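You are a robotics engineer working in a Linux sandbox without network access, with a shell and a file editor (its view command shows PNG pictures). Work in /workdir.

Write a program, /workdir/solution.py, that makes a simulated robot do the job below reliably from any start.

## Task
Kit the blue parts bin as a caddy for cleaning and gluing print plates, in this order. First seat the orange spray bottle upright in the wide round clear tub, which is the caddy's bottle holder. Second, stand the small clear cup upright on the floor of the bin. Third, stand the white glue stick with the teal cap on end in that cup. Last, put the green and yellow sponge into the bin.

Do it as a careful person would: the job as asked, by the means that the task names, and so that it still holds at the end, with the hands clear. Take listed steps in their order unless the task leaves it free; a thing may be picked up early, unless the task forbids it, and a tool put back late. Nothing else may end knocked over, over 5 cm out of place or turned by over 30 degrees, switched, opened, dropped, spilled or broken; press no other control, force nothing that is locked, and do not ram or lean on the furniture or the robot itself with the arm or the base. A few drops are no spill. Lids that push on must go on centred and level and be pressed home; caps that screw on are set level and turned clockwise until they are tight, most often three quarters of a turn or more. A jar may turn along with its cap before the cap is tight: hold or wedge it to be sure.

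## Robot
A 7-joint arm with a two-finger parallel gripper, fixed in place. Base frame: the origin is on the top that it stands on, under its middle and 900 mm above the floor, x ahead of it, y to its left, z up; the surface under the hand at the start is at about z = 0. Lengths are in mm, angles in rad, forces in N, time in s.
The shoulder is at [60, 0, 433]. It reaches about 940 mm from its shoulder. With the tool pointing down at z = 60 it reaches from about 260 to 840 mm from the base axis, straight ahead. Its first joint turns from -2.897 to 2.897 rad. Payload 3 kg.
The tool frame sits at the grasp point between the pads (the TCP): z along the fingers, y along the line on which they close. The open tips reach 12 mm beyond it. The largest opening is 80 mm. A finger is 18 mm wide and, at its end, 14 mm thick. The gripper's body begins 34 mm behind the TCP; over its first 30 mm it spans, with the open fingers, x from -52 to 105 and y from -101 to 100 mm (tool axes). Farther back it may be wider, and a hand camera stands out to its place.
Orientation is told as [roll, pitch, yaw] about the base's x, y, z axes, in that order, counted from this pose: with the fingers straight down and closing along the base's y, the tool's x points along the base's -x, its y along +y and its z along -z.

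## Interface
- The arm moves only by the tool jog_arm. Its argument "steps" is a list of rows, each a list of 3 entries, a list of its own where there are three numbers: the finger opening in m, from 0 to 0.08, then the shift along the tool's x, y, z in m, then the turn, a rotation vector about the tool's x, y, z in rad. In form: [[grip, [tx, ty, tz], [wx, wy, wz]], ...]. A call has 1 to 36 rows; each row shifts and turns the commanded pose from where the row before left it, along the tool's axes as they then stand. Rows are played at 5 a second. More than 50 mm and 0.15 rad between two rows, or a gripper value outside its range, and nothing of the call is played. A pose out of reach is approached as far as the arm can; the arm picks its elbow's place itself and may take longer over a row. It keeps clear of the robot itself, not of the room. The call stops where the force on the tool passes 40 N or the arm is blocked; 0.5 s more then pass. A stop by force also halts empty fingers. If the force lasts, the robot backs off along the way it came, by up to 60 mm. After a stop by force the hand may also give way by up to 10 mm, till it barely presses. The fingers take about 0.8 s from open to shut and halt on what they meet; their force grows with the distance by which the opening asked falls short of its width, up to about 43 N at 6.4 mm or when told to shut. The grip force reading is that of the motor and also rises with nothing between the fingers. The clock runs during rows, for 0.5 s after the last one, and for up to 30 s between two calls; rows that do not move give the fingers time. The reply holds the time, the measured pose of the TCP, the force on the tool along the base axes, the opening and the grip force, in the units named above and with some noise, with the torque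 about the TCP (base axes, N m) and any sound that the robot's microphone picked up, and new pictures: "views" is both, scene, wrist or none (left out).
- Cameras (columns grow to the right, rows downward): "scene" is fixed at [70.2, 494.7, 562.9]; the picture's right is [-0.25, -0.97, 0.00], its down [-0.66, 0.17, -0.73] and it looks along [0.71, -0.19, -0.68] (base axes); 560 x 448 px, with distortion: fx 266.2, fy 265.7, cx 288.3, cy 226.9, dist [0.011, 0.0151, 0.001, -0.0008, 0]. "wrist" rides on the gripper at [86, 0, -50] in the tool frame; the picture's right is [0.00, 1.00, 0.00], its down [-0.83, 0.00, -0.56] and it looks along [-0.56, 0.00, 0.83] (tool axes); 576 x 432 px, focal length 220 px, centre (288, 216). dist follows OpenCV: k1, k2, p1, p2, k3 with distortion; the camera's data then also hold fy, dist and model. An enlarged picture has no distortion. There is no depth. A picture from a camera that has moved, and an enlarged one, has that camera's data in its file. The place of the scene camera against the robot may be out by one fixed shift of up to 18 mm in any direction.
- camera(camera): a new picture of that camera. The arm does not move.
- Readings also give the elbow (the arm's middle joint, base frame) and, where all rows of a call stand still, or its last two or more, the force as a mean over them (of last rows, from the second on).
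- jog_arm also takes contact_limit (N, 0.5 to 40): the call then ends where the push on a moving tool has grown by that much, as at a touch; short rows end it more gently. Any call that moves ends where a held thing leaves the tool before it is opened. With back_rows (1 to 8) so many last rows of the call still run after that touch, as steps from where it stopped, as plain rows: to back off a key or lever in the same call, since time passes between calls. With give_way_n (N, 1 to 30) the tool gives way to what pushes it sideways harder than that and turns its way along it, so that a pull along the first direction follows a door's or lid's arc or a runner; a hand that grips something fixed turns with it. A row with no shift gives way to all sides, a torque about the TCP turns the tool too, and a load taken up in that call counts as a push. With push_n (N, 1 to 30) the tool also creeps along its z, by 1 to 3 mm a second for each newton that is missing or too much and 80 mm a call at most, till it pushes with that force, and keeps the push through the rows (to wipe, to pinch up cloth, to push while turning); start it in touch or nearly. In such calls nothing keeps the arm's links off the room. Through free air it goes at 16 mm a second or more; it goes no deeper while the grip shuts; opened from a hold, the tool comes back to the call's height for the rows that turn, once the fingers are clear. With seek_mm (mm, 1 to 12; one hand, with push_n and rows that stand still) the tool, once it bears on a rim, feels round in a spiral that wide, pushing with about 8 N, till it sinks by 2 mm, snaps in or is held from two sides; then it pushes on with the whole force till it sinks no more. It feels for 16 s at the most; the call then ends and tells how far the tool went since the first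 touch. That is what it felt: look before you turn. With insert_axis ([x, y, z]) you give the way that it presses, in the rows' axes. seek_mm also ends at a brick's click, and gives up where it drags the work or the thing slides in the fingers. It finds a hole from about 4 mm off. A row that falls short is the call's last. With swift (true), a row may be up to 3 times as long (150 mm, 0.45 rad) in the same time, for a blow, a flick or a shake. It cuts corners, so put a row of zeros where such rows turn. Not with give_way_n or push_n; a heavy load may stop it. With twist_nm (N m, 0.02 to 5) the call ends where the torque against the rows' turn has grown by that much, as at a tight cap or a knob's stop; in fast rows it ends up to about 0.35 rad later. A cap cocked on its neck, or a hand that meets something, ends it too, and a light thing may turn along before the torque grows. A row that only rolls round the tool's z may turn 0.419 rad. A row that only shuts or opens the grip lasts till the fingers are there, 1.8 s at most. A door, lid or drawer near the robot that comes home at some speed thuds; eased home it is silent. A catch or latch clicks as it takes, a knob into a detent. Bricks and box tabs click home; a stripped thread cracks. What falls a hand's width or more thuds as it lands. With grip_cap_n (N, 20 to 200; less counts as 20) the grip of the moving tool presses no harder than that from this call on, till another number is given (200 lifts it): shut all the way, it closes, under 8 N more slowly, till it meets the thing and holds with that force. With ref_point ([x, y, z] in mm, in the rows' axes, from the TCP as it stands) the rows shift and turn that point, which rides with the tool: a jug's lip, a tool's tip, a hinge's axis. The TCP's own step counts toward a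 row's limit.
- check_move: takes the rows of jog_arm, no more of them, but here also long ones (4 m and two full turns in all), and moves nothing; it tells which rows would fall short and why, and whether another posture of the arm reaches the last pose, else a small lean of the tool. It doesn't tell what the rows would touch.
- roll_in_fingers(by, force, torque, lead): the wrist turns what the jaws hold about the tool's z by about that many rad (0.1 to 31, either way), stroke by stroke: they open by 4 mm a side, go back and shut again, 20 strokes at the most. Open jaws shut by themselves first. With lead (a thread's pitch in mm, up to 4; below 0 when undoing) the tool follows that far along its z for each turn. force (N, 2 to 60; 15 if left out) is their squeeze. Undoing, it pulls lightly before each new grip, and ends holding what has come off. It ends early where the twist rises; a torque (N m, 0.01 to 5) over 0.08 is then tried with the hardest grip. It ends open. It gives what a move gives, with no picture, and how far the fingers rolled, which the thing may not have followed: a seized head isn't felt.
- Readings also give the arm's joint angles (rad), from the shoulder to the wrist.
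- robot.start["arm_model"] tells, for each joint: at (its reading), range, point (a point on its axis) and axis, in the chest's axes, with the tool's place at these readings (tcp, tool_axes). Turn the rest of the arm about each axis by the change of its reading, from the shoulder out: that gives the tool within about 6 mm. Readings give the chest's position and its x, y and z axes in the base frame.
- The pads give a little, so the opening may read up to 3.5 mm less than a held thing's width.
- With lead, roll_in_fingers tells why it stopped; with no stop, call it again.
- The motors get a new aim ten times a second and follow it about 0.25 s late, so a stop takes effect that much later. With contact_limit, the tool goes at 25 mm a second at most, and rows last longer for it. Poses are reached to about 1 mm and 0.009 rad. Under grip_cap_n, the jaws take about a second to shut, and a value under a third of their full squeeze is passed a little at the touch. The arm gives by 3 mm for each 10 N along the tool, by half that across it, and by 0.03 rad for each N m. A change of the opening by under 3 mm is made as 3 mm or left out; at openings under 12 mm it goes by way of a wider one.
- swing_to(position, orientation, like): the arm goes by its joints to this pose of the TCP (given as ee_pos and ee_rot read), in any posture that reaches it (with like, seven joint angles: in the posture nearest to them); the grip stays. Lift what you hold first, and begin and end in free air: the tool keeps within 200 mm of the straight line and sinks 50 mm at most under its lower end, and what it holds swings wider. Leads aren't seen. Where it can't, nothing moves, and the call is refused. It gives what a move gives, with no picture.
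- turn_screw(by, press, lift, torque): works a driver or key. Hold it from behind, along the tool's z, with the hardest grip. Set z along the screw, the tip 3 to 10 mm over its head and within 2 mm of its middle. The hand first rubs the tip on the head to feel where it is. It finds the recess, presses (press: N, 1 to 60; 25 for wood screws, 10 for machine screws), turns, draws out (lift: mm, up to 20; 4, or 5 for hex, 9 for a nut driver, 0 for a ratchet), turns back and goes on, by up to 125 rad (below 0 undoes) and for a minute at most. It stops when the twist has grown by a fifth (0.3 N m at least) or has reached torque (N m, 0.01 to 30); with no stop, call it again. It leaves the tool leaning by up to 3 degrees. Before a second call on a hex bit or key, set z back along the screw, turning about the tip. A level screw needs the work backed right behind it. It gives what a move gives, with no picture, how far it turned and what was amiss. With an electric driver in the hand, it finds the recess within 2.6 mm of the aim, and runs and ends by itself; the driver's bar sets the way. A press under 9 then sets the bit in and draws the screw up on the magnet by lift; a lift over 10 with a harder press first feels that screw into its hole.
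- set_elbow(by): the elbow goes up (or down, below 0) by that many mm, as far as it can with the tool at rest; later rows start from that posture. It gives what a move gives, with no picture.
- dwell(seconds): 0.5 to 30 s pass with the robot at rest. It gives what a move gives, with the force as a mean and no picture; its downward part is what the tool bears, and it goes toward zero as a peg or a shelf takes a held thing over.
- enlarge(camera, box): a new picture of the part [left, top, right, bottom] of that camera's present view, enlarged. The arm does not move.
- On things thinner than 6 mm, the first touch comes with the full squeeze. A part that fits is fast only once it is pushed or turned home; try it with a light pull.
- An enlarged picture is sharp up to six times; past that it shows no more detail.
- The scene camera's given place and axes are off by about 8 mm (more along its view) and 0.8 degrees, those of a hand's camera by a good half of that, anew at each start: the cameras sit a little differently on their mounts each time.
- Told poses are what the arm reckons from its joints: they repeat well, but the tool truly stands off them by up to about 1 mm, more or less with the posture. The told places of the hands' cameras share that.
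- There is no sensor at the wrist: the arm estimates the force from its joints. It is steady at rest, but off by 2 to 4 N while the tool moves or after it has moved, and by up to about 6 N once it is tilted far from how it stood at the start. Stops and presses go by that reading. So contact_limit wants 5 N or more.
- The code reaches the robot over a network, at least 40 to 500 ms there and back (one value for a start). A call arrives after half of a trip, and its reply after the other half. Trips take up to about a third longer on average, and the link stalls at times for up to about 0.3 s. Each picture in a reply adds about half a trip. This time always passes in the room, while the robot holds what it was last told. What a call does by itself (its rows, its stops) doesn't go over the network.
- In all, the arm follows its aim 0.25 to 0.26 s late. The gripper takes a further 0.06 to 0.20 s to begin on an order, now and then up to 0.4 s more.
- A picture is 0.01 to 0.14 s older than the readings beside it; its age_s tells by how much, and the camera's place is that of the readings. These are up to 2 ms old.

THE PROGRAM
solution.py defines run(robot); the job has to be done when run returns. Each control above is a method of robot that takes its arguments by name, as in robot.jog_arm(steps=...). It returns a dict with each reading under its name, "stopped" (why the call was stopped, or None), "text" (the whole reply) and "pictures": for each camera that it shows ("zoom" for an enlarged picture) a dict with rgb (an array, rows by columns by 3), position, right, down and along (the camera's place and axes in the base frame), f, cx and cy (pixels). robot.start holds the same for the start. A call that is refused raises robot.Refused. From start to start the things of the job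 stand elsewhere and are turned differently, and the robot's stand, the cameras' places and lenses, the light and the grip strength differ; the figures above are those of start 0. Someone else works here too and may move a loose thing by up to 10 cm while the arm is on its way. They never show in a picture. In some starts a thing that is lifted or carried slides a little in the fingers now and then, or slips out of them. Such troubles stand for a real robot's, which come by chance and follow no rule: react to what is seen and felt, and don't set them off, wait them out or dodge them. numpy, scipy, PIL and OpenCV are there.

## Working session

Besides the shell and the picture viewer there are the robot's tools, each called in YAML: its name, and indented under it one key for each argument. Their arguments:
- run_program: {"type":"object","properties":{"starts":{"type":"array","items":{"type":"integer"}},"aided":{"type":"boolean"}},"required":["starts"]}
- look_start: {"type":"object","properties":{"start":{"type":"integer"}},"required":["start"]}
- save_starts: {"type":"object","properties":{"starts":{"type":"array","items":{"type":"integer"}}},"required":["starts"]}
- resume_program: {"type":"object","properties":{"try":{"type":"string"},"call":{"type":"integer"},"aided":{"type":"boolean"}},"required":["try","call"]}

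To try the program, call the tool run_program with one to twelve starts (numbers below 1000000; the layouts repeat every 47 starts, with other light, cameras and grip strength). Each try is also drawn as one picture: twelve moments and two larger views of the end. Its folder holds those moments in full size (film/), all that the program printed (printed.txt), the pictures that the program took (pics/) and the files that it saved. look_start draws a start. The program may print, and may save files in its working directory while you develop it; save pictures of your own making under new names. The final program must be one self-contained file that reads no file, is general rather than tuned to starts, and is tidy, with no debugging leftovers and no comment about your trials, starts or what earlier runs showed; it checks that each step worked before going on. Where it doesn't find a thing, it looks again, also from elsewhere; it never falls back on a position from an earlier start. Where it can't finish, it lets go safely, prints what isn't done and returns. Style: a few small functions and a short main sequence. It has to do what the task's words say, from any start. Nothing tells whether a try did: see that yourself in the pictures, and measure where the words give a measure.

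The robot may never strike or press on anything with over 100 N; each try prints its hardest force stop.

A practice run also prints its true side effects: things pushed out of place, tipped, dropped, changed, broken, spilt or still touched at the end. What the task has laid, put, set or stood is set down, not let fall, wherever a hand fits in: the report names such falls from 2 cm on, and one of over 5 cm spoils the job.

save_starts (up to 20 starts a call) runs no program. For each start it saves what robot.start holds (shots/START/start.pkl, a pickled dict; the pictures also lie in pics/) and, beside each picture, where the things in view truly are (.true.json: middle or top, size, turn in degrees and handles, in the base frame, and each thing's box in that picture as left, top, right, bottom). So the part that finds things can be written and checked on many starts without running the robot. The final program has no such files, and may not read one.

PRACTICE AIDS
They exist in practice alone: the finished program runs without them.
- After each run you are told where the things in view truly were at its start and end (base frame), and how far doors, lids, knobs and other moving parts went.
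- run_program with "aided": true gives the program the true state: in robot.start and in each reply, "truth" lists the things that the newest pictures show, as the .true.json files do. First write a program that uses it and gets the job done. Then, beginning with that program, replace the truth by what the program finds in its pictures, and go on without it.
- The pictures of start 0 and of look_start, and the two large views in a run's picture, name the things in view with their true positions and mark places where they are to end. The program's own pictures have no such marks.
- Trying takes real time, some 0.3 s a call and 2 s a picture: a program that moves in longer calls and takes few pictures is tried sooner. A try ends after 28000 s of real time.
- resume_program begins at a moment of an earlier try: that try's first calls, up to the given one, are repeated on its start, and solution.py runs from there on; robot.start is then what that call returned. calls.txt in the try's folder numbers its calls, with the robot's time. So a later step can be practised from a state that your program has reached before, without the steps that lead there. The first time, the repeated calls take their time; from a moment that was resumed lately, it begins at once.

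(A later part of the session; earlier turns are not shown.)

```bash
cd /workdir && sed -n 1,420p solution.py
```

```text
"""Kit the parts bin as a caddy: bottle in the tub, cup on the floor, glue stick in the cup, sponge.

Lengths are in mm, angles in degrees unless named otherwise, and poses are 4x4 matrices in the
base frame. A grasp is the pose of the tool in the frame of the thing that it holds.
"""
from dataclasses import dataclass, field

import cv2
import numpy as np
from scipy.ndimage import map_coordinates, maximum_filter1d
from scipy.spatial.transform import Rotation


class Stuck(Exception):
    """A step cannot be finished."""


# ---------------------------------------------------------------- geometry

def pose(x=0.0, y=0.0, z=0.0, yaw=0.0, pitch=0.0, roll=0.0):
    matrix = np.eye(4)
    matrix[:3, :3] = Rotation.from_euler("xyz", [roll, pitch, yaw], degrees=True).as_matrix()
    matrix[:3, 3] = x, y, z
    return matrix


def moved(frame, points):
    return np.asarray(points, float) @ frame[:3, :3].T + frame[:3, 3]


def raised(frame, height):
    return pose(z=height) @ frame


def apart(a, b):
    return np.linalg.norm(a[:3, 3] - b[:3, 3])


def dot(a, b):
    return (a * b).sum(-1, keepdims=True)


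def unit(v):
    return v / (np.linalg.norm(v, axis=-1, keepdims=True) + 1e-9)


def ring(z, rx, ry=None, x=0.0, count=24):
    angle = np.linspace(0, 2 * np.pi, count, endpoint=False)
    return np.c_[x + rx * np.cos(angle), (ry or rx) * np.sin(angle), np.full(count, z)]


def rings(*levels):
    return np.vstack([ring(*level) for level in levels])


def slab(profile, half_width):
    """Corners of an (x, z) profile drawn out to both sides along y."""
    return np.array([(x, y, z) for x, z in profile for y in (-half_width, half_width)], float)


def block(xs, ys, zs):
    return np.array([(x, y, z) for x in xs for y in ys for z in zs], float)


def pad(x, y, zs):
    """A block with its upright edges cut off."""
    return np.vstack([block((-x, x), (3 - y, y - 3), zs), block((3 - x, x - 3), (-y, y), zs)])


def cloud(corners, spacing=20):
    """Points that fill the box round the corners."""
    return block(*(np.linspace(low, high, int((high - low) / spacing) + 2)
                   for low, high in zip(corners.min(0), corners.max(0))))


def outline(corners, spacing):
    """Evenly spaced points round the convex hull of 2D points."""
    hull = cv2.convexHull(np.float32(corners))[:, 0]
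    hull = np.vstack([hull, hull[:1]])
    way = np.r_[0, np.linalg.norm(np.diff(hull, axis=0), axis=1).cumsum()]
    at = np.arange(0, way[-1], spacing)
    return np.c_[np.interp(at, way, hull[:, 0]), np.interp(at, way, hull[:, 1])]


def skirt(corners):
    """Points on the curtain that hangs from a convex part: what a descending hand must miss."""
    edge = outline(corners[:, :2], 8)
    top = corners[:, 2].max()
    return np.vstack([np.c_[edge, np.full(len(edge), z)] for z in np.arange(top, top / 3, -16)])


# ---------------------------------------------------------------- the things

DOWN = pose(pitch=180)
SPINS = np.array([pose(yaw=yaw) for yaw in range(0, 360, 15)])


def grasps(point, leans=(0,)):
    """Grasps that close along the y of `point`, lean toward its x, with the camera on either side."""
    return [point @ pose(pitch=lean) @ pose(yaw=flip) @ DOWN for lean in leans for flip in (0, 180)]


@dataclass
class Grip:
    """One way to hold a thing: the grasps, the widths it may read, the openings to come and go with, the most
    force, the opening to close to and, if closing tips the thing toward the hand, the grasps that result."""
    grasps: list
    widths: tuple
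    opening: float
    parting: float
    force: float = 20
    closed: float = 0
    settled: list = None


@dataclass(eq=False)
class Thing:
    """Convex parts as (colour, corners), with the telling one first and no colour for those not looked at;
    grips; the turns that leave its shape the same; its poses at rest, with the one it is set down in first."""
    name: str
    parts: list
    grips: list = field(default_factory=list)
    twins: np.ndarray = field(default_factory=lambda: SPINS[:1])
    rests: list = field(default_factory=lambda: [pose()])

    @property
    def corners(self):
        return np.vstack([corners for _, corners in self.parts])

    @property
    def clear(self):
        return self.parts[0][0] == "clear"

    @property
    def breadth(self):
        return np.ptp(self.parts[0][1][:, :2], axis=0).max()

    def middle(self, place):
        return moved(place, self.corners.min(0) + np.ptp(self.corners, axis=0) / 2)

    def settled(self, place):
        """The pose at rest on the bench that is most like `place`."""
        ways = np.array([spin @ rest for spin in SPINS for rest in self.rests])
        return pose(*place[:2, 3]) @ ways[(ways[:, :3, :3] * place[:3, :3]).sum((1, 2)).argmax()]


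SLIGHT, FAR = (0, 5, -5, 10, -10), (18, -18, 26, -26, 35, -35, 45, -45)     # leans of the hand
FLOOR = 4           # thickness of the floors of bin, tub and cup

BOTTLE = Thing(
    "spray bottle",
    parts=[("orange", rings((0, 40, 25), (80, 41, 25.5), (134, 14))),                               # body
           ("white", np.vstack([slab([(-20, 186), (-20, 219), (43, 222), (43, 202)], 12),           # head
                                slab([(-40, 185), (-32, 212), (-22, 221), (43, 224)], 8)])),
           ("orange", block((43, 55), (-7.5, 7.5), (203, 217))),                                    # nozzle
           (None, rings((135, 14), (152, 17), (175, 17))),                                          # neck
           (None, slab([(32, 192), (42, 192), (48, 170), (46, 150), (41, 150)], 6))],               # trigger
    grips=[Grip(grasps(pose(z=200), SLIGHT) + grasps(pose(z=205), FAR[:4]) + grasps(pose(z=212), (35, -35))
                + grasps(pose(x=-14, z=208), (-35, -45, -55)) + grasps(pose(x=-26, z=204), (-60, -70)),
                widths=(19, 30), opening=64, parting=44, force=200),
           Grip(grasps(pose(z=139, yaw=90), (75, -75, 90, -90)),
                widths=(22, 40), opening=52, parting=52, force=200)],
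    rests=[pose(), pose(z=26, roll=90), pose(z=26, roll=-90)])

CUP = Thing(
    "cup",
    parts=[("clear", rings((0, 28), (85, 36.3))), ("rim", ring(85, 35.2))],
    grips=[Grip(grasps(pose(y=34.5, z=76), SLIGHT) + grasps(pose(y=34.5, z=80), FAR),
                widths=(1, 9), opening=30, parting=8),
           Grip(grasps(pose(x=6, z=60), (75, 90, 105)), widths=(45, 74), opening=80, parting=80),
           Grip([grasp for y, z in ((45, 72), (55, 68), (65, 65)) for grasp in grasps(pose(y=y, z=z, roll=-31))],
                widths=(1, 9), opening=80, parting=8, settled=3 * grasps(pose(y=34.5, z=76)))],
    twins=SPINS, rests=[pose(), pose(z=28, pitch=-84.4)])

GLUE = Thing(
    "glue stick",
    parts=[("teal", rings((62, 12.3), (96, 12.3))), ("white", rings((0, 12), (62, 12)))],
    grips=[Grip(grasps(pose(z=87), SLIGHT + FAR) + grasps(pose(x=6, z=80), (55, 65, 75, 90, 105)),
                widths=(19, 28), opening=56, parting=30, force=25),
           Grip(grasps(pose(x=6, z=50), (60, 75, 90, 115)) + grasps(pose(x=6, z=15), (90, 115)),
                widths=(19, 28), opening=44, parting=44, force=25)],
    twins=SPINS, rests=[pose(), pose(z=12, pitch=-90)])

SPONGE = Thing(
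    "sponge",
    parts=[("yellow", pad(45, 31, (-17, 8))), ("green", pad(45, 31, (8, 16)))],
    grips=[Grip(grasps(pose(x=30, z=7), (0, 10, 20, 30)) + grasps(pose(x=8, z=7), (0, 25, -25)),
                widths=(38, 66), opening=70, parting=80, force=200, closed=40),
           Grip([grasp for y in (0, -17, 17)
                 for grasp in grasps(pose(39, y, pitch=90) @ pose(yaw=90), SLIGHT + (-45, 45))],
                widths=(15, 38), opening=60, parting=46, force=200, closed=17)],
    twins=np.array([pose(yaw=yaw, roll=roll) for yaw in (0, 180) for roll in (0, 180)]),
    rests=[pose(z=48, pitch=-90), pose(z=16.5), pose(z=16.5, roll=180), pose(z=32, roll=90)])

TUB = Thing("tub", parts=[("clear", rings((0, 51), (83, 56))), ("rim", ring(82, 55))], twins=SPINS)

BIN = Thing(
    "bin",
    parts=[("blue", np.vstack([block((-71, 71), (-112, 112), (0,)), block((-75.5, 75.5), (-117.5, 117.5), (125,))])),
           (None, block((-72, 72), (-114, 114), (0, 125)))],
    grips=[Grip([grasp for x in (-73.5, 73.5) for y in (-85, -55, -25) for grasp in grasps(pose(x, y, 117, yaw=90))],
                widths=(1, 9), opening=26, parting=26, force=30)])


# ---------------------------------------------------------------- what the arm can reach and clear

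SHOULDER = np.array([60.0, 0.0, 433.0])
UPPER_ARM, FOREARM, FOREARM_KINK = 326.6, 392.8, np.radians(12.1)
STRETCH = (222, 717)            # usable distances from the shoulder to the wrist
LAST_JOINT = (-3.6, 2.03)       # rad
HOVER = 280                     # height of the tool's point at which an empty hand clears everything
STAND = np.vstack([skirt(block((0, 150), (-215, 215), (100,))), skirt(ring(420, 85, x=60))])
HAND = [block((-20, 20), (-102, 102), (-104, -34)), block((-52, -20), (-17, 17), (-83, -41)),
        block((20, 108), (-13, 13), (-95, -44)), block((20, 68), (-68, -20), (-145, -104))]
FINGER = block((-10, 10), (0, 14.5), (-34, 12))     # bends outward toward the palm
HAND_CLOUD = np.vstack([cloud(part) for part in HAND] + [ring(z, 45, count=12) for z in range(-290, -100, 25)])
CELL, CORNER, CELLS = 6, np.array([-60, -900]), (190, 300)      # the grid of the bench's maps
CARRY_GAP = 26                  # kept under a carried thing: it has not far to fall if it slips


def finger_points(opening):
    """One set of corners for each finger."""
    corners = np.vstack([FINGER, block((-11, 11), (11, 26), (-34, -23))]) + (0, opening / 2, 0)
    return np.array([corners, corners * (1, -1, 1)])


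def posture(tools):
    """Elbow-up posture: wrist (from the shoulder), its cross axis and the last three joints (rad)."""
    along = tools[:, :3, 2]
    flange = tools[:, :3, 3] - 207 * along - SHOULDER
    crank = unit(np.cross(along, np.cross([0, 0, 1], flange)))
    for _ in range(8):
        wrist = flange - 88 * crank
        span = np.linalg.norm(wrist, axis=1, keepdims=True)
        normal = unit(np.cross([0, 0, 1], wrist))
        cosine = (span ** 2 + FOREARM ** 2 - UPPER_ARM ** 2) / (2 * span * FOREARM)
        dip = np.arccos(cosine.clip(-1, 1)) + FOREARM_KINK
        forearm = (wrist * np.cos(dip) - np.cross(wrist, normal) * np.sin(dip)) / span
        across = unit(forearm - along * dot(forearm, along))
        crank = across * np.where(dot(across, crank) < 0, -1, 1)
    axis = np.cross(crank, along)
    twist = np.arctan2(dot(np.cross(normal, axis), forearm), dot(normal, axis))
    bend = np.arctan2(dot(forearm, crank), dot(forearm, along))
    last = np.arctan2(dot(crank, tools[:, :3, 1]), -dot(crank, tools[:, :3, 0]))
    return wrist, axis, np.hstack([twist, bend, np.where(last > 2.35, last - 2 * np.pi, last)])


def reach_margin(tools):
    """How far each pose lies within the arm's limits; 20 or more is plenty, below 0 is outside."""
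    wrist, _, joints = posture(tools)
    span = np.linalg.norm(wrist, axis=1)
    twist, bend, last = joints.T
    return np.min([2 * (span - STRETCH[0]), 2 * (STRETCH[1] - span), 30 * (1.7 - abs(twist)),
                   80 * (bend + 0.5), 80 * (2.9 - bend),
                   100 * (last - LAST_JOINT[0]), 100 * (LAST_JOINT[1] - last)], axis=0)


def box_distance(points, corners):
    low, high = corners.min(0), corners.max(0)
    beyond = abs(points - np.float32(low + high) / 2) - np.float32(high - low) / 2
    return np.sqrt((beyond.clip(min=0) ** 2).sum(-1)) + beyond.max(-1).clip(max=0)


def lowest(tools, corners):
    return (tools[:, 2, :3] @ corners.T).min(1) + tools[:, 2, 3]


def clearance(tools, opening, obstacles):
    """Least distance from the fingers, hand and wrist to the obstacle points, for each pose."""
    result = np.full(len(tools), 99.0)
    for first in range(0, len(tools), 100):
        some = tools[first:first + 100]
        centres = some[:, :3, 3] - 60 * some[:, :3, 2]
        near = obstacles[box_distance(obstacles, centres) < 230]
        if len(near) == 0:
            continue
        local = np.float32((near - some[:, None, :3, 3]) @ some[:, :3, :3])
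        gaps = [box_distance(local, part) for part in HAND]
        gaps.append(np.maximum(np.hypot(local[..., 0], local[..., 1]) - 45, abs(local[..., 2] + 195) - 92))
        local[..., 1] = abs(local[..., 1]) - opening / 2 - (-0.57 * (local[..., 2] + 4)).clip(0, 11)
        gaps.append(box_distance(local, FINGER))
        wrist, axis, _ = posture(some)
        offset = near - (SHOULDER + wrist)[:, None]
        gaps.append(np.linalg.norm(offset - dot(offset, axis[:, None]).clip(-10, 70) * axis[:, None], axis=2) - 52)
        result[first:first + 100] = np.min(gaps, axis=(0, 2))
    return result


def disc(radius):
    return cv2.getStructuringElement(cv2.MORPH_ELLIPSE, (2 * round(radius / CELL) + 1,) * 2)


def stamp(heights, things, height=None):
    """The map with the outlines of the things, given with their places, filled in."""
    heights = heights.copy()
    for thing, place in things:
        corners = moved(place, thing.corners)
        hull = cv2.convexHull(np.int32(((corners[:, :2] - CORNER) / CELL).round())[:, ::-1].copy())
        cv2.fillConvexPoly(heights, hull, corners[:, 2].max() if height is None else height)
    return heights


def sink(heights, tools, points):
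    """For each pose, how deep the deepest of the points that it carries lies under the map."""
    world = points @ tools[:, :3, :3].transpose(0, 2, 1) + tools[:, None, :3, 3]
    cells = ((world[..., :2] - CORNER) / CELL).transpose(2, 0, 1)
    return (map_coordinates(heights, cells, order=1, mode="nearest") - world[..., 2]).max(1)


def skirts(places, but):
    return np.vstack([STAND] + [skirt(moved(place, corners)) for thing, place in places.items()
                                if thing is not but for colour, corners in thing.parts if colour != "rim"])


def stand_off(tools):
    """Where the hand comes from and leaves to: straight above, or back along fingers that lean far."""
    return np.where(tools[..., 2:3, 2:3] > -0.85, tools @ pose(z=-45), raised(tools, 45))


class Room:
    """What stands in the way while one thing is handled: known things, and a height map of the rest."""

    def __init__(self, eyes, but):
        others = sorted(((thing, place) for thing, place in eyes.places.items() if thing is not but),
                        key=lambda other: moved(other[1], other[0].corners)[:, 2].max())
        self.points = skirts(eyes.places, but)
        self.snags = np.reshape(eyes.snags, (-1, 3))
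        self.clutter = cv2.dilate(eyes.clutter, disc(6))
        self.clutter_feet = cv2.GaussianBlur(self.clutter.clip(max=28), (0, 0), 1.2)
        self.relief = cv2.dilate(np.maximum(eyes.clutter, stamp(0 * eyes.clutter, others)), disc(20))

    def risk(self, tools, opening):
        """For poses that are come at from above: 1 with room to spare, more as it gets tight, infinite without."""
        fingers = np.vstack(finger_points(opening))
        body = lowest(tools, np.vstack(HAND))
        margin = np.min([reach_margin(tools), reach_margin(raised(tools, 40)) + 8, reach_margin(stand_off(tools)) + 8,
                         body - 3, 20 * (lowest(tools, fingers) - 1)], axis=0)
        fit = margin > 0
        margin[fit] = np.minimum(margin[fit], clearance(tools[fit], opening, self.points) + 2)
        risk = 1 / np.tanh(margin.clip(min=0.01) / 22) + 0.15 * np.arccos(-tools[:, 2, 2].clip(-1, 1))
        risk += 0.012 * (55 - body).clip(min=0)
        for heights, worst in ((self.clutter, 5), (self.clutter_feet, 20)):
            depth = sink(heights, tools[fit], np.vstack([HAND_CLOUD, fingers]))
            risk[fit] += worst * np.interp(depth, (-6, 15, 50), (0, 0.6, 1))
        risk[fit] += 15 * (clearance(tools[fit], opening, self.snags) < 0)
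        return np.where(margin > 0, risk, np.inf)


def within_reach(tools):
    """The poses, each shifted toward or away from the shoulder as far as the arm needs."""
    tools = tools.copy()
    for _ in range(4):
        span = np.linalg.norm(posture(tools)[0], axis=1, keepdims=True)
        outward = unit((tools[:, :3, 3] - SHOULDER) * [1, 1, 0])
        tools[:, :3, 3] += 1.1 * (span.clip(STRETCH[0], STRETCH[1] - 5) - span) * outward
    return tools


def line(start, end, step):
    """Poses after `start` on the straight way to `end`, a row's turn and `step` mm apart at most."""
    spin = Rotation.from_matrix(start[:3, :3].T @ end[:3, :3]).as_rotvec()
    count = int(max(apart(start, end) / step, np.linalg.norm(spin) / 0.14)) + 1
    share = np.arange(1, count + 1)[:, None] / count
    tools = np.tile(start, (count, 1, 1))
    tools[:, :3, :3] = start[:3, :3] @ Rotation.from_rotvec(share * spin).as_matrix()
    tools[:, :3, 3] += share * (end - start)[:3, 3]
    return tools


def crossing(start, end, last_joint):
    """The way round the shoulder from `start` to `end`, turning in the sense that the last joint has room for."""
    ends = np.array([start[:3, 3], end[:3, 3]]) - SHOULDER
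    polar = np.c_[np.hypot(ends[:, 0], ends[:, 1]), np.arctan2(ends[:, 1], ends[:, 0]), ends[:, 2]]
    change = Rotation.from_matrix(end[:3, :3] @ start[:3, :3].T)
    yaw = 2 * np.arctan2(*change.as_quat()[2:])
    tip = (Rotation.from_euler("z", -yaw) * change).as_rotvec()
    rough = polar[1, 1] - polar[0, 1] + last_joint - posture(end[None])[2][0, 2]
    yaw += 2 * np.pi * round((rough - yaw) / (2 * np.pi))
    count = int(max(apart(start, end) / 18, (abs(yaw) + np.linalg.norm(tip)) / 0.07)) + 2
    share = (1 - np.cos(np.linspace(0, np.pi, count + 1)[1:, None])) / 2
    reach, heading, height = (polar[0] + share * (polar[1] - polar[0])).T
    tools = np.tile(start, (count, 1, 1))
    turning = Rotation.from_euler("z", share * yaw) * Rotation.from_rotvec(share * tip)
    tools[:, :3, :3] = turning.as_matrix() @ start[:3, :3]
    tools[:, :3, 3] = SHOULDER + np.c_[reach * np.cos(heading), reach * np.sin(heading), height]
    return within_reach(tools)


# ---------------------------------------------------------------- moving

class Arm:
    """The robot's moves in terms of poses; `reading` is its latest reply."""

    def __init__(self, robot):
        self.robot = robot
        self.reading = robot.start
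        self.opening = 80.0
        self.grip = None

    @property
    def tool(self):
        roll, pitch, yaw = np.degrees(self.reading["ee_rot"])
        return pose(*self.reading["ee_pos"], yaw, pitch, roll) @ DOWN

    @property
    def joints(self):
        return self.reading["joint angles"]

    def jog(self, steps, **limits):
        rows = [[self.opening / 1000, (step[:3, 3] / 1000).tolist(),
                 Rotation.from_matrix(step[:3, :3]).as_rotvec().tolist()] for step in steps]
        self.reading = self.robot.jog_arm(steps=rows, **limits)
        return not self.reading["stopped"]

    def raise_elbow(self, tolerance):
        """Turning the hand swings the elbow aside, where it has less room and reach."""
        if abs(self.joints[2]) > tolerance:
            self.reading = self.robot.set_elbow(by=150)

    def follow(self, tools, step=25, **limits):
```

```bash
cd /workdir && sed -n 420,800p solution.py
```

```text
    def follow(self, tools, step=25, **limits):
        """Go through the poses, `step` mm a row at most; False if something stopped the arm or it fell short."""
        path = np.vstack([line(start, end, step) for start, end in zip([self.tool, *tools], tools)])
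        for _ in range(16):
            leg = np.vstack([self.tool[None], line(self.tool, path[0], step), path[1:32]])
            if len(leg) > 37:
                break
            if self.jog(np.linalg.inv(leg[:-1]) @ leg[1:], **limits):
                if len(path) <= 32:
                    return apart(self.tool, path[-1]) < 8
                path = path[32:]
                self.raise_elbow(0.3)
            elif self.holding and "left the tool" in self.reading["stopped"]:       # a soft thing only gave way
                path = path[(abs(path[:32] - self.tool) @ (100, 100, 100, 1)).sum(1).argmin():]
            else:
                break
        return False

    def move(self, target, step=20, **limits):
        return self.follow([target], step, **limits)

    def travel(self, target, level=HOVER):
        """Take the empty hand up to `level`, across and down to a pose in free air."""
        start, end = (raised(tool, max(level - tool[2, 3], 0)) for tool in (self.tool, target))
        across = within_reach(np.vstack([line(self.tool, start, 30), crossing(start, end, self.joints[6])]))
        arrived = self.follow(across, 35)
        self.raise_elbow(0.12)
        return arrived and self.follow(within_reach(line(self.tool, target, 30)), 35)

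    def carry(self, target, load, relief):
        """Take the `load`, points in the tool's frame, to above the target, no higher than the way asks."""
        way = np.vstack([self.tool[None], crossing(self.tool, target, self.joints[6])])
        need = np.maximum(sink(relief, way, load) + CARRY_GAP, sink(relief, way, HAND_CLOUD) + 15)
        way[:, 2, 3] = maximum_filter1d(way[:, 2, 3] + need, 3)
        arrived = self.follow(within_reach(way))
        self.raise_elbow(0.2)
        return arrived

    def fingers(self, opening, grip=None):
        self.opening, self.grip = float(opening), grip
        self.jog([np.eye(4)], grip_cap_n=grip.force if grip else 200)
        self.jog([np.eye(4)] * 2)

    @property
    def holding(self):
        return (self.grip is not None and self.reading["finger_force"] > 1.5
                and self.grip.widths[0] < self.reading["width"] < self.grip.widths[1])


# ---------------------------------------------------------------- seeing

# log(red / green), log(blue / green); the last two only keep other things out of the rest
COLOURS = {"wood": (0.36, -0.69), "orange": (0.76, -1.25), "blue": (-0.38, 0.54), "white": (0.07, -0.14),
           "teal": (-0.58, -0.14), "green": (-0.33, -0.54), "yellow": (0.14, -0.9),
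           "scarlet": (1.4, 0.0), "bright green": (-1.15, -0.8)}
CLOSE, WIDE = (8, 3, 1.2), (30, 14, 8, 3, 1.2)      # how far a fit reaches for edges, round by round
COMPASS = np.float32(ring(0, 1, count=32)[:, :2].T)


def chromaticity(rgb):
    logs = np.log(cv2.GaussianBlur(np.float32(rgb), (0, 0), 0.6) + 4)
    return logs, logs[..., [0, 2]] - logs[..., 1:2]


def colour_cast(picture):
    """How far the bench's wood lies off its usual colour under this light and camera."""
    offsets = chromaticity(picture["rgb"])[1].reshape(-1, 2) - COLOURS["wood"]
    return np.median(np.vstack([offsets[(abs(offsets) < (0.15, 0.3)).all(1)], (0, 0)]), axis=0)


class View:
    """A picture of the hand's camera, as one map for each colour; `fingers` are corners of what blocks it."""

    def __init__(self, picture, fingers, cast, mount):
        self.told = np.eye(4)
        self.told[:3] = np.c_[picture["right"], picture["down"], picture["along"], picture["position"]]
        self.mount = mount
        self.focus, self.centre = picture["f"], np.float32([picture["cx"] - 0.5, picture["cy"] - 0.5])
        logs, chroma = chromaticity(picture["rgb"])
        red, green, blue = logs.transpose(2, 0, 1)
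        offsets = np.float32([chroma - cast - colour for colour in COLOURS.values()])
        likeness = np.exp(-np.linalg.norm(offsets, axis=-1) / 0.04) + 1e-20
        self.maps = dict(zip(COLOURS, likeness / likeness.sum(0)))
        self.maps["green"] *= (green - 2.4).clip(0, 1)
        self.maps["teal"] += self.maps["green"]                     # light off the bench turns teal to green
        self.maps["white"] += self.maps["wood"] * (offsets[0, ..., 1] / 0.2 - 0.15).clip(0, 1)      # and white to tan
        self.maps["white"] *= ((green - 4.0) / 0.5).clip(0, 1)
        self.maps["bare"] = np.float32((np.linalg.norm(offsets[0] / (0.11, 0.26), axis=-1) < 1) & (red > 3.8))
        self.maps["red"] = red
        self.maps["cool"] = (blue - red + 1).clip(0, 1)             # blue that mirrors the bench turns grey
        self.maps["clear"] = -abs(red - 4.1) - abs(blue - red)      # clear plastic dulls what is behind it
        self.maps["shown"] = np.pad(np.ones_like(green)[2:-2, 2:-2], 2)
        for corners in fingers:
            cv2.fillConvexPoly(self.maps["shown"], cv2.convexHull(np.int32(self.project(corners)[0])), 0)

    def project(self, points):
        """Pixels and depths of points; those behind the camera land outside the picture."""
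        local = np.float32(moved(np.linalg.inv(self.told @ self.mount), points))
        depth = local[..., 2:].clip(min=5)
        return np.float32(local[..., :2] / depth * self.focus + self.centre + 1e4 * (depth == 5)), depth

    def read(self, name, pixels):
        return map_coordinates(self.maps[name], [pixels[..., 1], pixels[..., 0]], order=1, mode="nearest")

    def border(self, colour, inside, outside):
        """From -1 to 1: how well a patch of that colour ends, or a rim runs, between each pair of pixels."""
        if colour == "rim":
            across = np.multiply.outer(np.linspace(-0.5, 0.5, 5), outside - inside)
            over, along = (abs(np.diff(self.read("red", (inside + outside) / 2 + way), axis=0)).sum(0)
                           for way in (across, across[..., ::-1] * (1, -1)))
            return 1.3 * (over - along) / (over + along + 0.06)
        within, beyond = (self.read("cool" if colour == "blue" else colour, side) for side in (inside, outside))
        if colour == "clear":
            return np.tanh((within - beyond) / 0.1) * np.exp(-((within - beyond) / 1.3) ** 2)
        if colour == "white":
            contrast = sum(abs(self.read(name, inside) - self.read(name, outside)) for name in ("red", "cool"))
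            return within * np.tanh(contrast / 0.3)
        return within - beyond


def silhouettes(pixels, count):
    """Points, outward normals and spacing along the convex outline of each set of pixels."""
    corners = np.take_along_axis(pixels, (pixels @ COMPASS).argmax(1)[..., None], 1)
    sides = np.roll(corners, -1, 1) - corners
    lengths = np.linalg.norm(sides, axis=2)
    ends = lengths.cumsum(1)
    at = (np.arange(count) + 0.5) / count * ends[:, -1:]
    side = np.arange(len(pixels))[:, None], (at[..., None] > ends[:, None]).sum(2)
    along = unit(sides[side])
    points = corners[side] + along * (at - ends[side] + lengths[side])[..., None]
    return points, along[..., ::-1] * (1, -1), ends[:, -1:] / count


def fit_score(views, thing, poses, reach, count=60):
    """For each pose, the share of the thing's visible outlines along which its colours end, give or take `reach`."""
    found, expected = np.zeros(len(poses)), np.zeros(len(poses))
    for view in views:
        shapes = [(colour, *view.project(corners @ poses[:, :3, :3].transpose(0, 2, 1) + poses[:, None, :3, 3]))
                  for colour, corners in thing.parts if colour]
        solids = [shape for shape in shapes if shape[0] not in ("clear", "rim")]
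        for colour, pixels, depth in shapes:
            scale = view.focus / depth.mean(1)
            points, normals, spacing = silhouettes(pixels, count)
            offsets = np.array([0.35, 1])[:, None, None, None] * normals * (reach * scale[..., None] + 0.5)
            step = view.border(colour, points - offsets, points + offsets)
            weight = spacing / scale * view.read("shown", points)
            for other_colour, other, other_depth in (shape for shape in solids if shape[1] is not pixels):
                depth_inside = ((other @ COMPASS).max(1, keepdims=True) - points @ COMPASS).min(2) / scale
                hides = (other_colour == colour) | (other_depth.mean(1) < depth.mean(1))
                weight *= 1 - hides * (depth_inside / 2 + 0.5).clip(0, 1)
            found += (step.mean(0) * weight).sum(1)
            expected += weight.sum(1) + 0.05 * count * (spacing / scale)[:, 0] * (depth.min(1)[:, 0] > 5)
    return found / (expected + 1)


def refine(views, thing, place, reaches=CLOSE, tilting=False):
    """Climb to the best fit by sliding and turning the thing, or also tilting it; gives place and score."""
    lever = np.ptp(moved(place, thing.corners)[:, :2], axis=0).max() / 2 * np.pi / 180
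    for reach in reaches:
        for stride in (reach / 2, reach / 5):
            strides = stride * block((0, -1, 1), (0, -1, 1), (0, -1, 1))
            shifts = np.array([pose(x, y, yaw=turn / lever) for x, y, turn in strides]
                              + [pose(z=z, pitch=a / lever, roll=b / lever) for z, a, b in strides if tilting])
            for _ in range(8):
                middle = pose(*thing.middle(place))
                trials = middle @ shifts @ np.linalg.inv(middle) @ place
                scores = fit_score(views, thing, trials, reach)
                if scores.max() < scores[0] + 1e-4:
                    break
                place = trials[scores.argmax()]
    coloured = Thing(thing.name, [part for part in thing.parts if part[0] != "white"])
    score, in_colour = (fit_score(views, shape, place[None], 2.5)[0] for shape in (thing, coloured))
    return place, min(score, 6 * in_colour)     # white alone proves nothing


def cue(view, thing, points):
    """How much each point stands out from what is round it as the thing does: in colour or, if clear, by dullness."""
    pixels = view.project(points)[0]
    around = np.array([view.project(points + offset)[0] for offset in ring(0, 0.9 * thing.breadth, count=8)])
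    if thing.clear:
        value = np.median([view.border("clear", pixels, other) for other in around], axis=0)
    else:
        value = sum(view.read(colour, pixels) - np.median(view.read(colour, around), axis=0)
                    for colour in {part[0] for part in thing.parts} - {None, "white"})
    return (value - 0.2) * view.read("shown", pixels)


def likely_spots(views, thing, grid, height, reach):
    """Points round those of the grid above which the views hint most at the thing."""
    cues = np.mean([cue(view, thing, grid + (0, 0, height)) for view in views], axis=0)
    cues = cv2.GaussianBlur(cues, (0, 0), reach / 3, borderType=cv2.BORDER_CONSTANT)
    peaks = (cues == cv2.dilate(cues, np.ones((5, 5)))) & (cues >= cues.max() - 0.7 * abs(cues.max()))
    spots = grid[peaks][np.argsort(-cues[peaks])[:10]]
    return (spots[:, None] + 1.3 * reach * block((0, -1, 1), (0, -1, 1), (0,))).reshape(-1, 3)


def search(views, thing, rests, frame, spans):
    """Fits with their scores, best first, among the ways of resting within `spans` along the frame's x and y."""
    xs, ys = (np.arange(-span, span + 1, 5) for span in spans)
    grid = moved(frame, block(xs, ys, (0,))).reshape(len(xs), len(ys), 3)
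    corners = thing.parts[0][1]
    reach = max(np.ptp(corners[:, 1]) / 9, 9)
    fits = []
    for rest in rests:
        heart = moved(rest, corners).mean(0)
        spins = SPINS[:1] if thing.twins is SPINS and rest[2, 2] > 0.9 else SPINS
        everywhere = thing.clear and len(spins) == 1
        spots = grid[::2, ::2].reshape(-1, 3) if everywhere else likely_spots(views, thing, grid, heart[2], reach)
        poses = np.tile(spins @ pose(*-heart[:2]) @ rest, (len(spots), 1, 1))
        poses[:, :3, 3] += spots.repeat(len(spins), axis=0)
        scores = fit_score(views, thing, poses, reach, 20)
        for _ in range(4):
            best = poses[scores.argmax()]
            fits.append(refine(views, thing, best, (1.6 * reach, reach / 1.5, 3)))
            scores[(abs(poses - best)[:, :3] < (0.5, 0.5, 0.5, 30)).all((1, 2))] = -1
    fits.sort(key=lambda fit: -fit[1])
    return fits


def calibrate(views, middle):
    """The camera's true seat on the hand: that with which all views agree on the bench's grain."""
    line_up = np.arange(-450, 450, 3)
    bench = block(middle[0] + line_up, middle[1] + line_up, (0,)).reshape(len(line_up), -1, 3)

    def plan_views(name, seat):
        for view in views:
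            view.mount = pose(*seat[:3], *seat[3:] / 6)
        return np.array([cv2.remap(view.maps[name], view.project(bench)[0], None, cv2.INTER_LINEAR) for view in views])

    def mismatch(seat):
        def smooth(image, mask, width):
            return cv2.GaussianBlur(image * mask, (0, 0), width) / (cv2.GaussianBlur(mask, (0, 0), width) + 1e-6)
        grain = masks * [smooth(image, mask, blur) - smooth(image, mask, 2 * blur)
                         for image, mask in zip(plan_views("red", seat), masks)]
        return (grain - grain.sum(0) / masks.sum(0).clip(min=1))[masks > 0]

    seat = np.zeros(6)
    for blur in (2.5, 1.2, 0.7):
        masks = np.float32([cv2.erode(bare, np.ones((7, 7))) > 0.99 for bare in plan_views("bare", seat)])
        masks *= masks.sum(0) > 1
        for _ in range(5):
            error = mismatch(seat)
            slopes = np.array([mismatch(seat + nudge) - mismatch(seat - nudge) for nudge in np.eye(6) / 2])
            weighted = slopes / (1 + (error / (3 * np.median(abs(error)))) ** 2)
            seat -= 1.4 * np.linalg.solve(weighted @ slopes.T + 1e-4 * np.eye(6), weighted @ error)
    return pose(*seat[:3], *seat[3:] / 6)


def carve(views, places):
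    """Where the bench is bare, and how high whatever else stands on it can be, given what was seen past it."""
    grid = block(*(corner + CELL * np.arange(count) for corner, count in zip(CORNER, CELLS)), (0,))
    levels = np.arange(0, 80, 10)
    free = np.zeros((len(levels), *CELLS), bool)
    for view in views:
        speckle = cv2.cornerMinEigenVal(view.maps["red"].copy(), 7)     # tells cork from the grain of wood
        bare = view.maps["bare"] * view.maps["shown"] * (speckle < 0.019 ** 2)
        for cells, level in zip(free, levels):
            pixels, depth = view.project(grid.reshape(*CELLS, 3) + (0, 0, level))
            cells |= (cv2.remap(bare, pixels, None, cv2.INTER_LINEAR) > 0.99) & (depth[..., 0] < 620)
    loose = [(thing, place) for thing, place in places.items() if thing is not TUB]
    known = cv2.dilate(stamp(np.zeros(CELLS, np.float32), loose, 1), disc(12)) > 0
    heights = cv2.morphologyEx(np.float32(10 * (~free).cumprod(0).sum(0) * ~known), cv2.MORPH_OPEN, disc(6))
    bench = cv2.morphologyEx(np.uint8(free[0]), cv2.MORPH_CLOSE, disc(130))
    return bench & (heights == 0), heights * bench


class Eyes:
    """What the hand's camera has shown: the places of the things, the bare bench and the clutter on it."""

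    SURE, PLAIN = 0.3, 0.45     # scores from which a fit is believed, and no better one is looked for

    def __init__(self, arm):
        self.arm = arm
        self.first = arm.robot.start["pictures"]["wrist"]
        self.cast = colour_cast(self.first)
        self.mount = pose()
        self.camera = np.linalg.inv(arm.tool) @ self.view(self.first).told
        self.places = {}
        self.snags = []         # where the fingers have met something unseen
        self.bare = self.clutter = None

    def view(self, picture):
        fingers = moved(self.arm.tool, finger_points(self.arm.reading["width"]))
        return View(picture, fingers, self.cast, self.mount)

    def look(self):
        return self.view(self.arm.robot.camera(camera="wrist")["pictures"]["wrist"])

    def zoom(self, points):
        """An enlarged view that takes in the points, as far as the camera sees them."""
        local = moved(np.linalg.inv(self.arm.tool @ self.camera), points)
        centre = np.array([self.first["cx"], self.first["cy"]])
        pixels = local[:, :2] / local[:, 2:].clip(min=20) * self.first["f"] + centre
        low = (pixels.min(0) - 15).clip(0, 2 * centre - 100)
        box = np.r_[low, (pixels.max(0) + 15).clip(low + 100, 2 * centre)].astype(int).tolist()
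        return self.view(self.arm.robot.enlarge(camera="wrist", box=box)["pictures"]["zoom"])

    def circle(self, centre, height):
        """Stop at three stations round a point, with the camera on another side each time."""
        for turn in (-75, 45, 165)[::1 if self.arm.joints[6] > -0.8 else -1]:
            station = pose(*centre[:2], height, bearing(centre) + turn) @ pose(-40) @ DOWN
            self.arm.travel(station, height)
            yield

    def sweep(self, heading, radius, height):
        centre = moved(pose(*SHOULDER, heading), (radius, 0, 0))
        return [self.look() for _ in self.circle(centre, height)]

    def find_bin(self, views):
        """Its y is taken to lead away from the robot. False if the views do not show it."""
        fits = search(views, BIN, BIN.rests, pose(450), (750, 750))
        fits += [refine(views, BIN, self.places[BIN], WIDE)] if self.places else []
        place = max(fits, key=lambda fit: fit[1])[0]
        self.places[BIN] = place @ pose(yaw=180 * (within(place, pose(*SHOULDER))[1] > 0))
        return fit_score(views, BIN, place[None], 25)[0] > 0.2

    def scan(self, height):
        """Views along the free strip of bench that runs from the robot past the bin's side."""
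        heading = bearing(SHOULDER + self.places[BIN][:3, 1])
        end = 130 - within(self.places[BIN], pose(*SHOULDER))[1]
        return [view for reach in (0.62 * end, end) for view in self.sweep(heading, reach, height)]

    def search_bench(self, views, thing, rests):
        return search(views, thing, rests, self.places[BIN] @ pose(200 * near_side(self.places), -220), (270, 520))

    def survey(self):
        """Find the bin, then look over the bench before and beside it, away from the wall behind."""
        scene = self.arm.robot.start["pictures"]["scene"]
        if not (self.find_bin([self.view(self.first), View(scene, [], colour_cast(scene), pose())])
                or self.find_bin(self.sweep(bearing(self.arm.tool[:3, 3]), 310, 400))):
            raise Stuck("the bin is not to be seen")
        views = self.sweep(bearing(self.places[BIN][:3, 3]), 380, 390)
        self.find_bin(views)
        views += self.sweep(bearing(self.places[BIN][:3, 3]), radius(self.places[BIN]) - 60, 330) + self.scan(350)
        self.mount = calibrate(views, 0.8 * self.places[BIN][:2, 3])
        for view in views:
            view.mount = self.mount
        self.find_bin(views)
        for thing in (BOTTLE, CUP, GLUE, SPONGE):
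            self.places[thing], score = self.search_bench(views, thing, thing.rests[:1 + (thing is SPONGE)])[0]
            if self.trust(thing, self.places[thing], score) < 1:
                self.find(thing)
        self.places[TUB] = search(views, TUB, [pose(z=FLOOR)], self.places[BIN], (20, 60))[0][0]
        self.find(TUB)
        self.bare, self.clutter = carve(views, self.places)

    def trust(self, thing, place, score):
        """1 or more if the fit convinces; out on the bench, where much can pass for a clear thing, that takes more."""
        return score / (self.PLAIN if thing.clear and not over_bin(self.places, thing.middle(place)) else self.SURE)

    def confirm(self, thing):
        """From where the hand is: whether the thing is still at its place, which is made more exact."""
        expected = self.places[thing]
        place, score = refine([self.zoom(moved(expected, thing.corners))], thing, expected, (5, 2.5, 1.2))
        if score < self.SURE or apart(place, expected) > 8:
            return False
        self.places[thing] = place
        return True

    def study(self, thing, expected):
        """Look from three sides at where the thing is expected, or at the bin if in there; gives place and score."""
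        inside = over_bin(self.places, thing.middle(expected))
        centre = self.places[BIN][:3, 3] if inside else thing.middle(expected) * (1, 1, 0)
        region = moved(self.places[BIN], BIN.corners) if inside else centre + block((-90, 90), (-90, 90), (0, 100))
        region = np.vstack([region, moved(expected, thing.corners)])
        views = [self.zoom(region) for _ in self.circle(centre, HOVER + 20)]
        for other, place in self.places.items():
            if other is not thing and inside and over_bin(self.places, other.middle(place)):
                place, score = refine(views, other, place, WIDE if other is BIN else CLOSE)
                if score > self.SURE:
                    self.places[other] = place
        place, score = refine(views, thing, expected)
        if score < self.PLAIN:
            rests = [raised(rest, FLOOR * inside) for rest in thing.rests]
            fits = search(views, thing, rests, pose(*centre), (130, 130))
            for start, tilting in [(fits[0][0], False)] + [(fit[0], True) for fit in fits[:3] if thing.grips]:
                fit = refine(views, thing, start, WIDE[1:] if tilting else CLOSE[1:], tilting)
                if fit[1] > score + 0.04 + 0.06 * tilting:
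                    place, score = fit
        return place, score
```

```bash
cd /workdir && sed -n 800,1140p solution.py
```

```text
    def sightings(self, thing):
        """Fits where the thing should be, and then over the whole bench, each time from elsewhere."""
        yield self.study(thing, self.places[thing])
        for height in (380, 320):
            views = self.sweep(bearing(self.places[BIN][:3, 3]), 380, height) + self.scan(height)
            for place, _ in self.search_bench(views, thing, thing.rests)[:2]:
                yield self.study(thing, place)

    def find(self, thing):
        """Look until a fit convinces; failing that, go by the best one if it comes near."""
        best = 0.75
        for place, score in self.sightings(thing):
            if self.trust(thing, place, score) > best:
                best, self.places[thing] = self.trust(thing, place, score), place
            if best >= 1:
                break
        if best == 0.75:
            raise Stuck(f"the {thing.name} is not to be found")

    def sag(self, thing, place):
        """How far below `place` the held thing seems to hang, and how clearly it shows."""
        depths = np.arange(-10, 42, 1.5)
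        trials = np.array([pose(x, y, -depth) @ place for depth in depths for x, y, _ in ring(0, 2, count=4)])
        scores = fit_score([self.look()], thing, trials, 4).reshape(len(depths), -1).max(1)
        return depths[scores.argmax()], scores.max()

    def note_snag(self):
        tip = self.arm.opening / 2 + 7
        self.snags += list(moved(self.arm.tool, block((0,), (-tip, tip), (12,))))

    def free_spots(self, thing):
        """Up to three bare places with room round them, on the robot's side of the bin, easy to reach."""
        others = [(other, place) for other, place in self.places.items() if other is not thing]
        room = CELL * cv2.distanceTransform(stamp(self.bare, others, 0), cv2.DIST_L2, 5)
        spots = CORNER + CELL * np.argwhere(room > 48)
        sides = (spots - self.places[BIN][:2, 3]) @ self.places[BIN][:2, 0] * near_side(self.places)
        merits = (3 * room[room > 48].clip(max=90) - abs(np.hypot(*(spots - SHOULDER[:2]).T) - 560)
                  - 0.3 * np.hypot(*(spots - self.places[thing][:2, 3]).T) - 1e4 * (sides < 100))
        chosen = []
        for spot in spots[np.argsort(-merits)[:(merits > -1e3).sum()]]:
            if len(chosen) < 3 and all(np.hypot(*(spot - other)) > 70 for other in chosen):
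                chosen.append(spot)
        return chosen


# ---------------------------------------------------------------- where things are to go

EASY_RADIUS = 808   # from the shoulder's axis; farther out the hand cannot stand upright in the bin


def radius(place):
    return np.hypot(*(place[:2, 3] - SHOULDER[:2]))


def bearing(point):
    return np.degrees(np.arctan2(point[1] - SHOULDER[1], point[0] - SHOULDER[0]))


def within(frame, place):
    return (np.linalg.inv(frame) @ place)[:3, 3]


def over_bin(places, point):
    return (abs(within(places[BIN], pose(*point))[:2]) < (74, 116)).all()


def bin_is_far(places):
    return radius(places[BIN] @ pose(y=45)) > EASY_RADIUS


def near_side(places):
    """The sign of the bin's x on the side that faces the robot."""
    return np.sign(within(places[BIN], pose(*SHOULDER))[0])


def tub_in_front(places):
    return within(places[BIN], places[TUB])[1] < 0


def tub_shove(places):
    """How the tub has to slide so that the free end of the bin is within reach."""
    y = within(places[BIN], places[TUB])[1]
    return places[BIN][:3, 1] * (30 - y if bin_is_far(places) and y < 20 else 0)


def bottle_goals(places):
    """Across the bin if the hand is to work behind the bottle; else with the nozzle to the back."""
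    seat = pose(*tub_shove(places)) @ places[BIN] @ pose(*within(places[BIN], places[TUB])) @ pose(z=FLOOR)
    if bin_is_far(places):
        return np.array([seat @ pose(yaw=yaw) for yaw in (60, 75, 90, 105)])
    return np.array([seat @ pose(yaw=yaw * near_side(places)) @ pose(y=-5, yaw=flip)
                     for yaw in (15, 30) for flip in (0, 180)])


def cup_goals(places):
    """The corner of the bin's free end on the robot's side, which leaves room for the sponge."""
    return places[BIN] @ pose(31 * near_side(places), 69 if tub_in_front(places) else -73, FLOOR) @ SPINS


def glue_goals(places):
    return pose(*places[CUP][:2, 3], 2 * FLOOR) @ SPINS


def sponge_goals(places):
    """On end beside the cup, wherever it stays clear of the walls and of what is in the bin."""
    points = np.unique(skirts(places, but=SPONGE)[:, :2].round(1), axis=0)

    def gap(spot):
        hull = cv2.convexHull(np.float32(moved(spot, SPONGE.corners)[:, :2]))
        near = points[np.hypot(*(points - spot[:2, 3]).T) < 60]
        return min((-cv2.pointPolygonTest(hull, tuple(point), True) for point in near), default=60)

    spots = np.array([places[BIN] @ pose(-x * near_side(places), y, FLOOR) @ spin @ SPONGE.rests[0]
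                      for x in range(20, 45, 4) for spin in SPINS
                      for y in (range(27, 80, 8) if tub_in_front(places) else range(-82, -30, 8))])
    gaps = np.array([gap(spot) for spot in spots])
    return spots[gaps >= min(5, gaps.max() - 2)]


def stands_in(thing, holder, leeway, lean):
    """A test of whether the thing stands on the holder's floor, near enough to its axis and to upright."""
    def test(places):
        x, y, z = within(places[holder], places[thing])
        return np.hypot(x, y) < leeway and z < 15 and places[thing][2, 2] > np.cos(np.radians(lean))
    return test


def in_bin(thing, places):
    return over_bin(places, thing.middle(places[thing]))


@dataclass
class Step:
    """One part of the job; `slack` is how far short of the floor the thing may be let go."""
    words: str
    thing: Thing
    goals: object
    slack: int
    done: object


STEPS = [
    Step("seat the spray bottle in the tub", BOTTLE, bottle_goals, 0, stands_in(BOTTLE, TUB, 25, 10)),
    Step("stand the cup in the bin", CUP, cup_goals, 18,
         lambda places: in_bin(CUP, places) and stands_in(CUP, BIN, 110, 10)(places)),
    Step("stand the glue stick in the cup", GLUE, glue_goals, 10, stands_in(GLUE, CUP, 24, 28)),
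    Step("put the sponge into the bin", SPONGE, sponge_goals, 17, lambda places: in_bin(SPONGE, places))]


# ---------------------------------------------------------------- choosing grasps

@dataclass
class Plan:
    """One pick and place: the grip, its grasp before and after closing, the twin that it takes, and its goal."""
    grip: Grip
    grasp: np.ndarray
    held: np.ndarray
    twin: np.ndarray
    goal: np.ndarray = None
    final: bool = True


def make_plan(step, eyes):
    """Straight to a goal if one grasp serves both ends well, else to a free spot on the bench; or None."""
    thing, room = step.thing, Room(eyes, step.thing)
    starts, goals = eyes.places[thing] @ thing.twins, step.goals(eyes.places)
    options = [(grip, *pair) for grip in thing.grips for pair in zip(grip.grasps, grip.settled or grip.grasps)]
    tipping = 4 if eyes.places[thing][2, 2] > 0.9 else np.inf
    here = np.array([room.risk(starts @ grasp, grip.opening) + (tipping if grip.settled else 0)
                     for grip, grasp, _ in options])
    there = np.array([room.risk(raised(goals @ held, step.slack), grip.parting) for grip, _, held in options])
    take, leave = here.min(1, keepdims=True), there.min(1, keepdims=True)
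    risks, final = take + there, True
    spots = eyes.free_spots(thing) if risks.min() > take.min() + leave.min() + 2 else []
    if spots:
        present = max(thing.rests, key=lambda rest: rest[2, :3] @ eyes.places[thing][2, :3])
        ways = [thing.rests[0]] + [present] * (present is not thing.rests[0])
        rests = np.array([pose(*spot) @ spin @ way for spot in spots for spin in SPINS for way in ways])
        between = np.array([room.risk(rests @ held, grip.opening) for grip, _, held in options])
        staged = take + between + (between + leave).min(0).clip(max=leave.min() + 12) + 1
        if staged.min() < risks.min():
            risks, goals, final = staged, rests, False
    if risks.min() == np.inf:
        return None
    best = risks.min(1).argmin()
    grip, grasp, held = options[best]
    turn = abs(posture(starts @ grasp)[2][:, 2:] - posture(goals @ held)[2][:, 2])
    twin, goal = divmod((here[best][:, None] + risks[best] + 0.06 * turn).argmin(), len(goals))
    return Plan(grip, grasp, held, thing.twins[twin], goals[goal], final)


# ---------------------------------------------------------------- the job

def let_go(arm, opening):
    arm.fingers(opening)
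    arm.move(stand_off(arm.tool), 8)


def lower_load(arm, most):
    """Lower whatever is held, straight down, till it touches."""
    if arm.holding:
        arm.move(raised(arm.tool, -most), 3, contact_limit=8)


def pick(arm, eyes, thing, plan):
    """Close on the thing, looking again on the way down; False if it has moved or was missed."""
    def grasp():
        return eyes.places[thing] @ plan.twin @ plan.grasp

    arm.opening = plan.grip.opening
    if not (arm.travel(raised(stand_off(grasp()), 50)) and eyes.confirm(thing)
            and arm.move(stand_off(grasp())) and eyes.confirm(thing) and arm.move(stand_off(grasp()))):
        return False
    if arm.move(grasp(), 10, contact_limit=9):
        arm.fingers(plan.grip.closed, plan.grip)
        if arm.holding:
            return True
    else:
        eyes.note_snag()
    let_go(arm, plan.grip.opening)
    return False


def lift(arm, eyes, thing, plan):
    """Lift the gripped thing off the bench; False if it slides far in the fingers or out of them."""
    place = arm.tool @ np.linalg.inv(plan.twin @ plan.held)
    before, _ = eyes.sag(thing, place)
    if not (arm.move(raised(arm.tool, CARRY_GAP), 8) and arm.holding):
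        return False
    after, score = eyes.sag(thing, raised(place, CARRY_GAP))
    askew = 8 * (thing is CUP)      # held by its rim it hangs aslant, which looks like sag
    return after - before < 10 + askew or score < Eyes.SURE


def set_down(arm, room, thing, plan, goal, slack=0):
    """Carry the thing to the goal and lower it till it touches, or as far as the hand has room."""
    tool = goal @ plan.held
    heights = np.arange(-3, slack + 1.0)
    gaps = clearance(np.array([raised(tool, height) for height in heights]), plan.grip.parting, room.points)
    short = heights[np.argmax(gaps >= min(1.5, gaps.max()))]
    load = moved(np.linalg.inv(plan.held), cloud(thing.corners))
    if not (arm.carry(tool, load, room.relief) and arm.move(raised(tool, CARRY_GAP + short), 10, contact_limit=14)):
        return False
    arm.move(raised(tool, short), 3, contact_limit=8)
    return arm.holding


def shove_tub(arm, eyes, shove):
    """Slide the tub along the bin's floor with the bottle that is held in it."""
    start = raised(arm.tool, 5)
    arm.follow([start, pose(*(shove + 9 * unit(shove))) @ start, pose(*shove) @ start], 5)
    arm.move(raised(arm.tool, -8), 4, contact_limit=8)
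    eyes.places[TUB] = pose(*shove) @ eyes.places[TUB]


def deliver(arm, eyes, step, plan):
    """Take the gripped thing to the plan's goal, or else back to where it came from, and let go."""
    thing, room = step.thing, Room(eyes, step.thing)
    left = eyes.places[thing] @ plan.twin
    shove = tub_shove(eyes.places) * (thing is BOTTLE and plan.final)
    blocked = False
    if not lift(arm, eyes, thing, plan):
        lower_load(arm, CARRY_GAP)
    elif set_down(arm, room, thing, plan, pose(*-shove) @ plan.goal, step.slack * plan.final):
        left = plan.goal
        if shove.any():
            shove_tub(arm, eyes, shove)
    else:
        blocked = arm.holding
        if blocked:
            eyes.note_snag()
        if not (blocked and set_down(arm, room, thing, plan, left)):
            left = thing.settled(arm.tool @ np.linalg.inv(plan.held))
            lower_load(arm, arm.tool[2, 3])
    let_go(arm, plan.grip.parting)
    eyes.places[thing] = left @ np.linalg.inv(plan.twin)
    if blocked:
        eyes.find(TUB)      # looks the whole bin over again


def carry_out(arm, eyes, step):
    thing = step.thing
    for _ in range(9):
        if step.done(eyes.places):
            return
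        plan = make_plan(step, eyes)
        if plan and pick(arm, eyes, thing, plan):
            deliver(arm, eyes, step, plan)
        eyes.find(thing)
    if not step.done(eyes.places):
        raise Stuck(f"the {thing.name} did not get to its place")


def draw_bin_nearer(arm, eyes):
    """Slide a far bin a little toward the robot by its side wall."""
    grip = BIN.grips[0]
    for _ in range(3):
        risks = Room(eyes, BIN).risk(eyes.places[BIN] @ np.array(grip.grasps), grip.opening)
        grasp = grip.grasps[risks.argmin()]
        if pick(arm, eyes, BIN, Plan(grip, grasp, grasp, pose())):
            break
        eyes.find(TUB)
    else:
        raise Stuck("the bin is out of reach and cannot be drawn nearer")
    slide = pose(*(eyes.places[BIN][:3, :3] @ [6 * near_side(eyes.places), -45, 0]))
    arm.move(slide @ arm.tool, 4)
    let_go(arm, grip.parting)
    for thing in (BIN, TUB):
        eyes.places[thing] = slide @ eyes.places[thing]
    eyes.find(TUB)


def run(robot):
    arm = Arm(robot)
    eyes = Eyes(arm)
    finished = []
    try:
        eyes.survey()
        if bin_is_far(eyes.places):
            draw_bin_nearer(arm, eyes)
        for step in STEPS:
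            carry_out(arm, eyes, step)
            finished.append(step)
    except (Stuck, robot.Refused) as why:
        if arm.grip:
            lower_load(arm, arm.tool[2, 3])
            let_go(arm, arm.grip.parting)
        print("Stopped:", why)
    for step in STEPS:
        if step not in finished or not step.done(eyes.places):
            print("Not done:", step.words)
```

```bash
cd /workdir && ls runs/030_start1001 runs/030_start1001/film; for s in 1001 1002 1003 1004 1005 1006; do echo == $s; wc -l runs/030_start$s/calls.txt; grep -i -E "left the|stopp|thud|sound|refus" runs/030_start$s/calls.txt | cut -c1-220 | head; done; head -20 runs/030_start1001/calls.txt | cut -c1-200
```

```text
runs/030_start1001:
calls.txt
film
film.png
pics
printed.txt
solution.py

runs/030_start1001/film:
00_0s.png
01_33s.png
02_57s.png
03_95s.png
04_160s.png
05_203s.png
06_247s.png
07_313s.png
08_396s.png
09_498s.png
10_594s.png
11_695s.png
== 1001
328 runs/030_start1001/calls.txt
== 1002
371 runs/030_start1002/calls.txt
== 1003
227 runs/030_start1003/calls.txt
== 1004
316 runs/030_start1004/calls.txt
== 1005
231 runs/030_start1005/calls.txt
== 1006
228 runs/030_start1006/calls.txt
1 7.5 s jog_arm
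2 9.1 s jog_arm
3 10.0 s jog_arm
4 10.1 s camera
5 17.2 s jog_arm
6 18.1 s set_elbow
7 18.9 s jog_arm
8 19.0 s camera
9 26.2 s jog_arm
10 27.6 s set_elbow
11 28.4 s jog_arm
12 28.5 s camera
13 32.6 s jog_arm
14 33.5 s set_elbow
15 34.5 s jog_arm
16 34.5 s camera
17 41.7 s jog_arm
18 42.6 s set_elbow
19 43.4 s jog_arm
20 43.5 s camera
```

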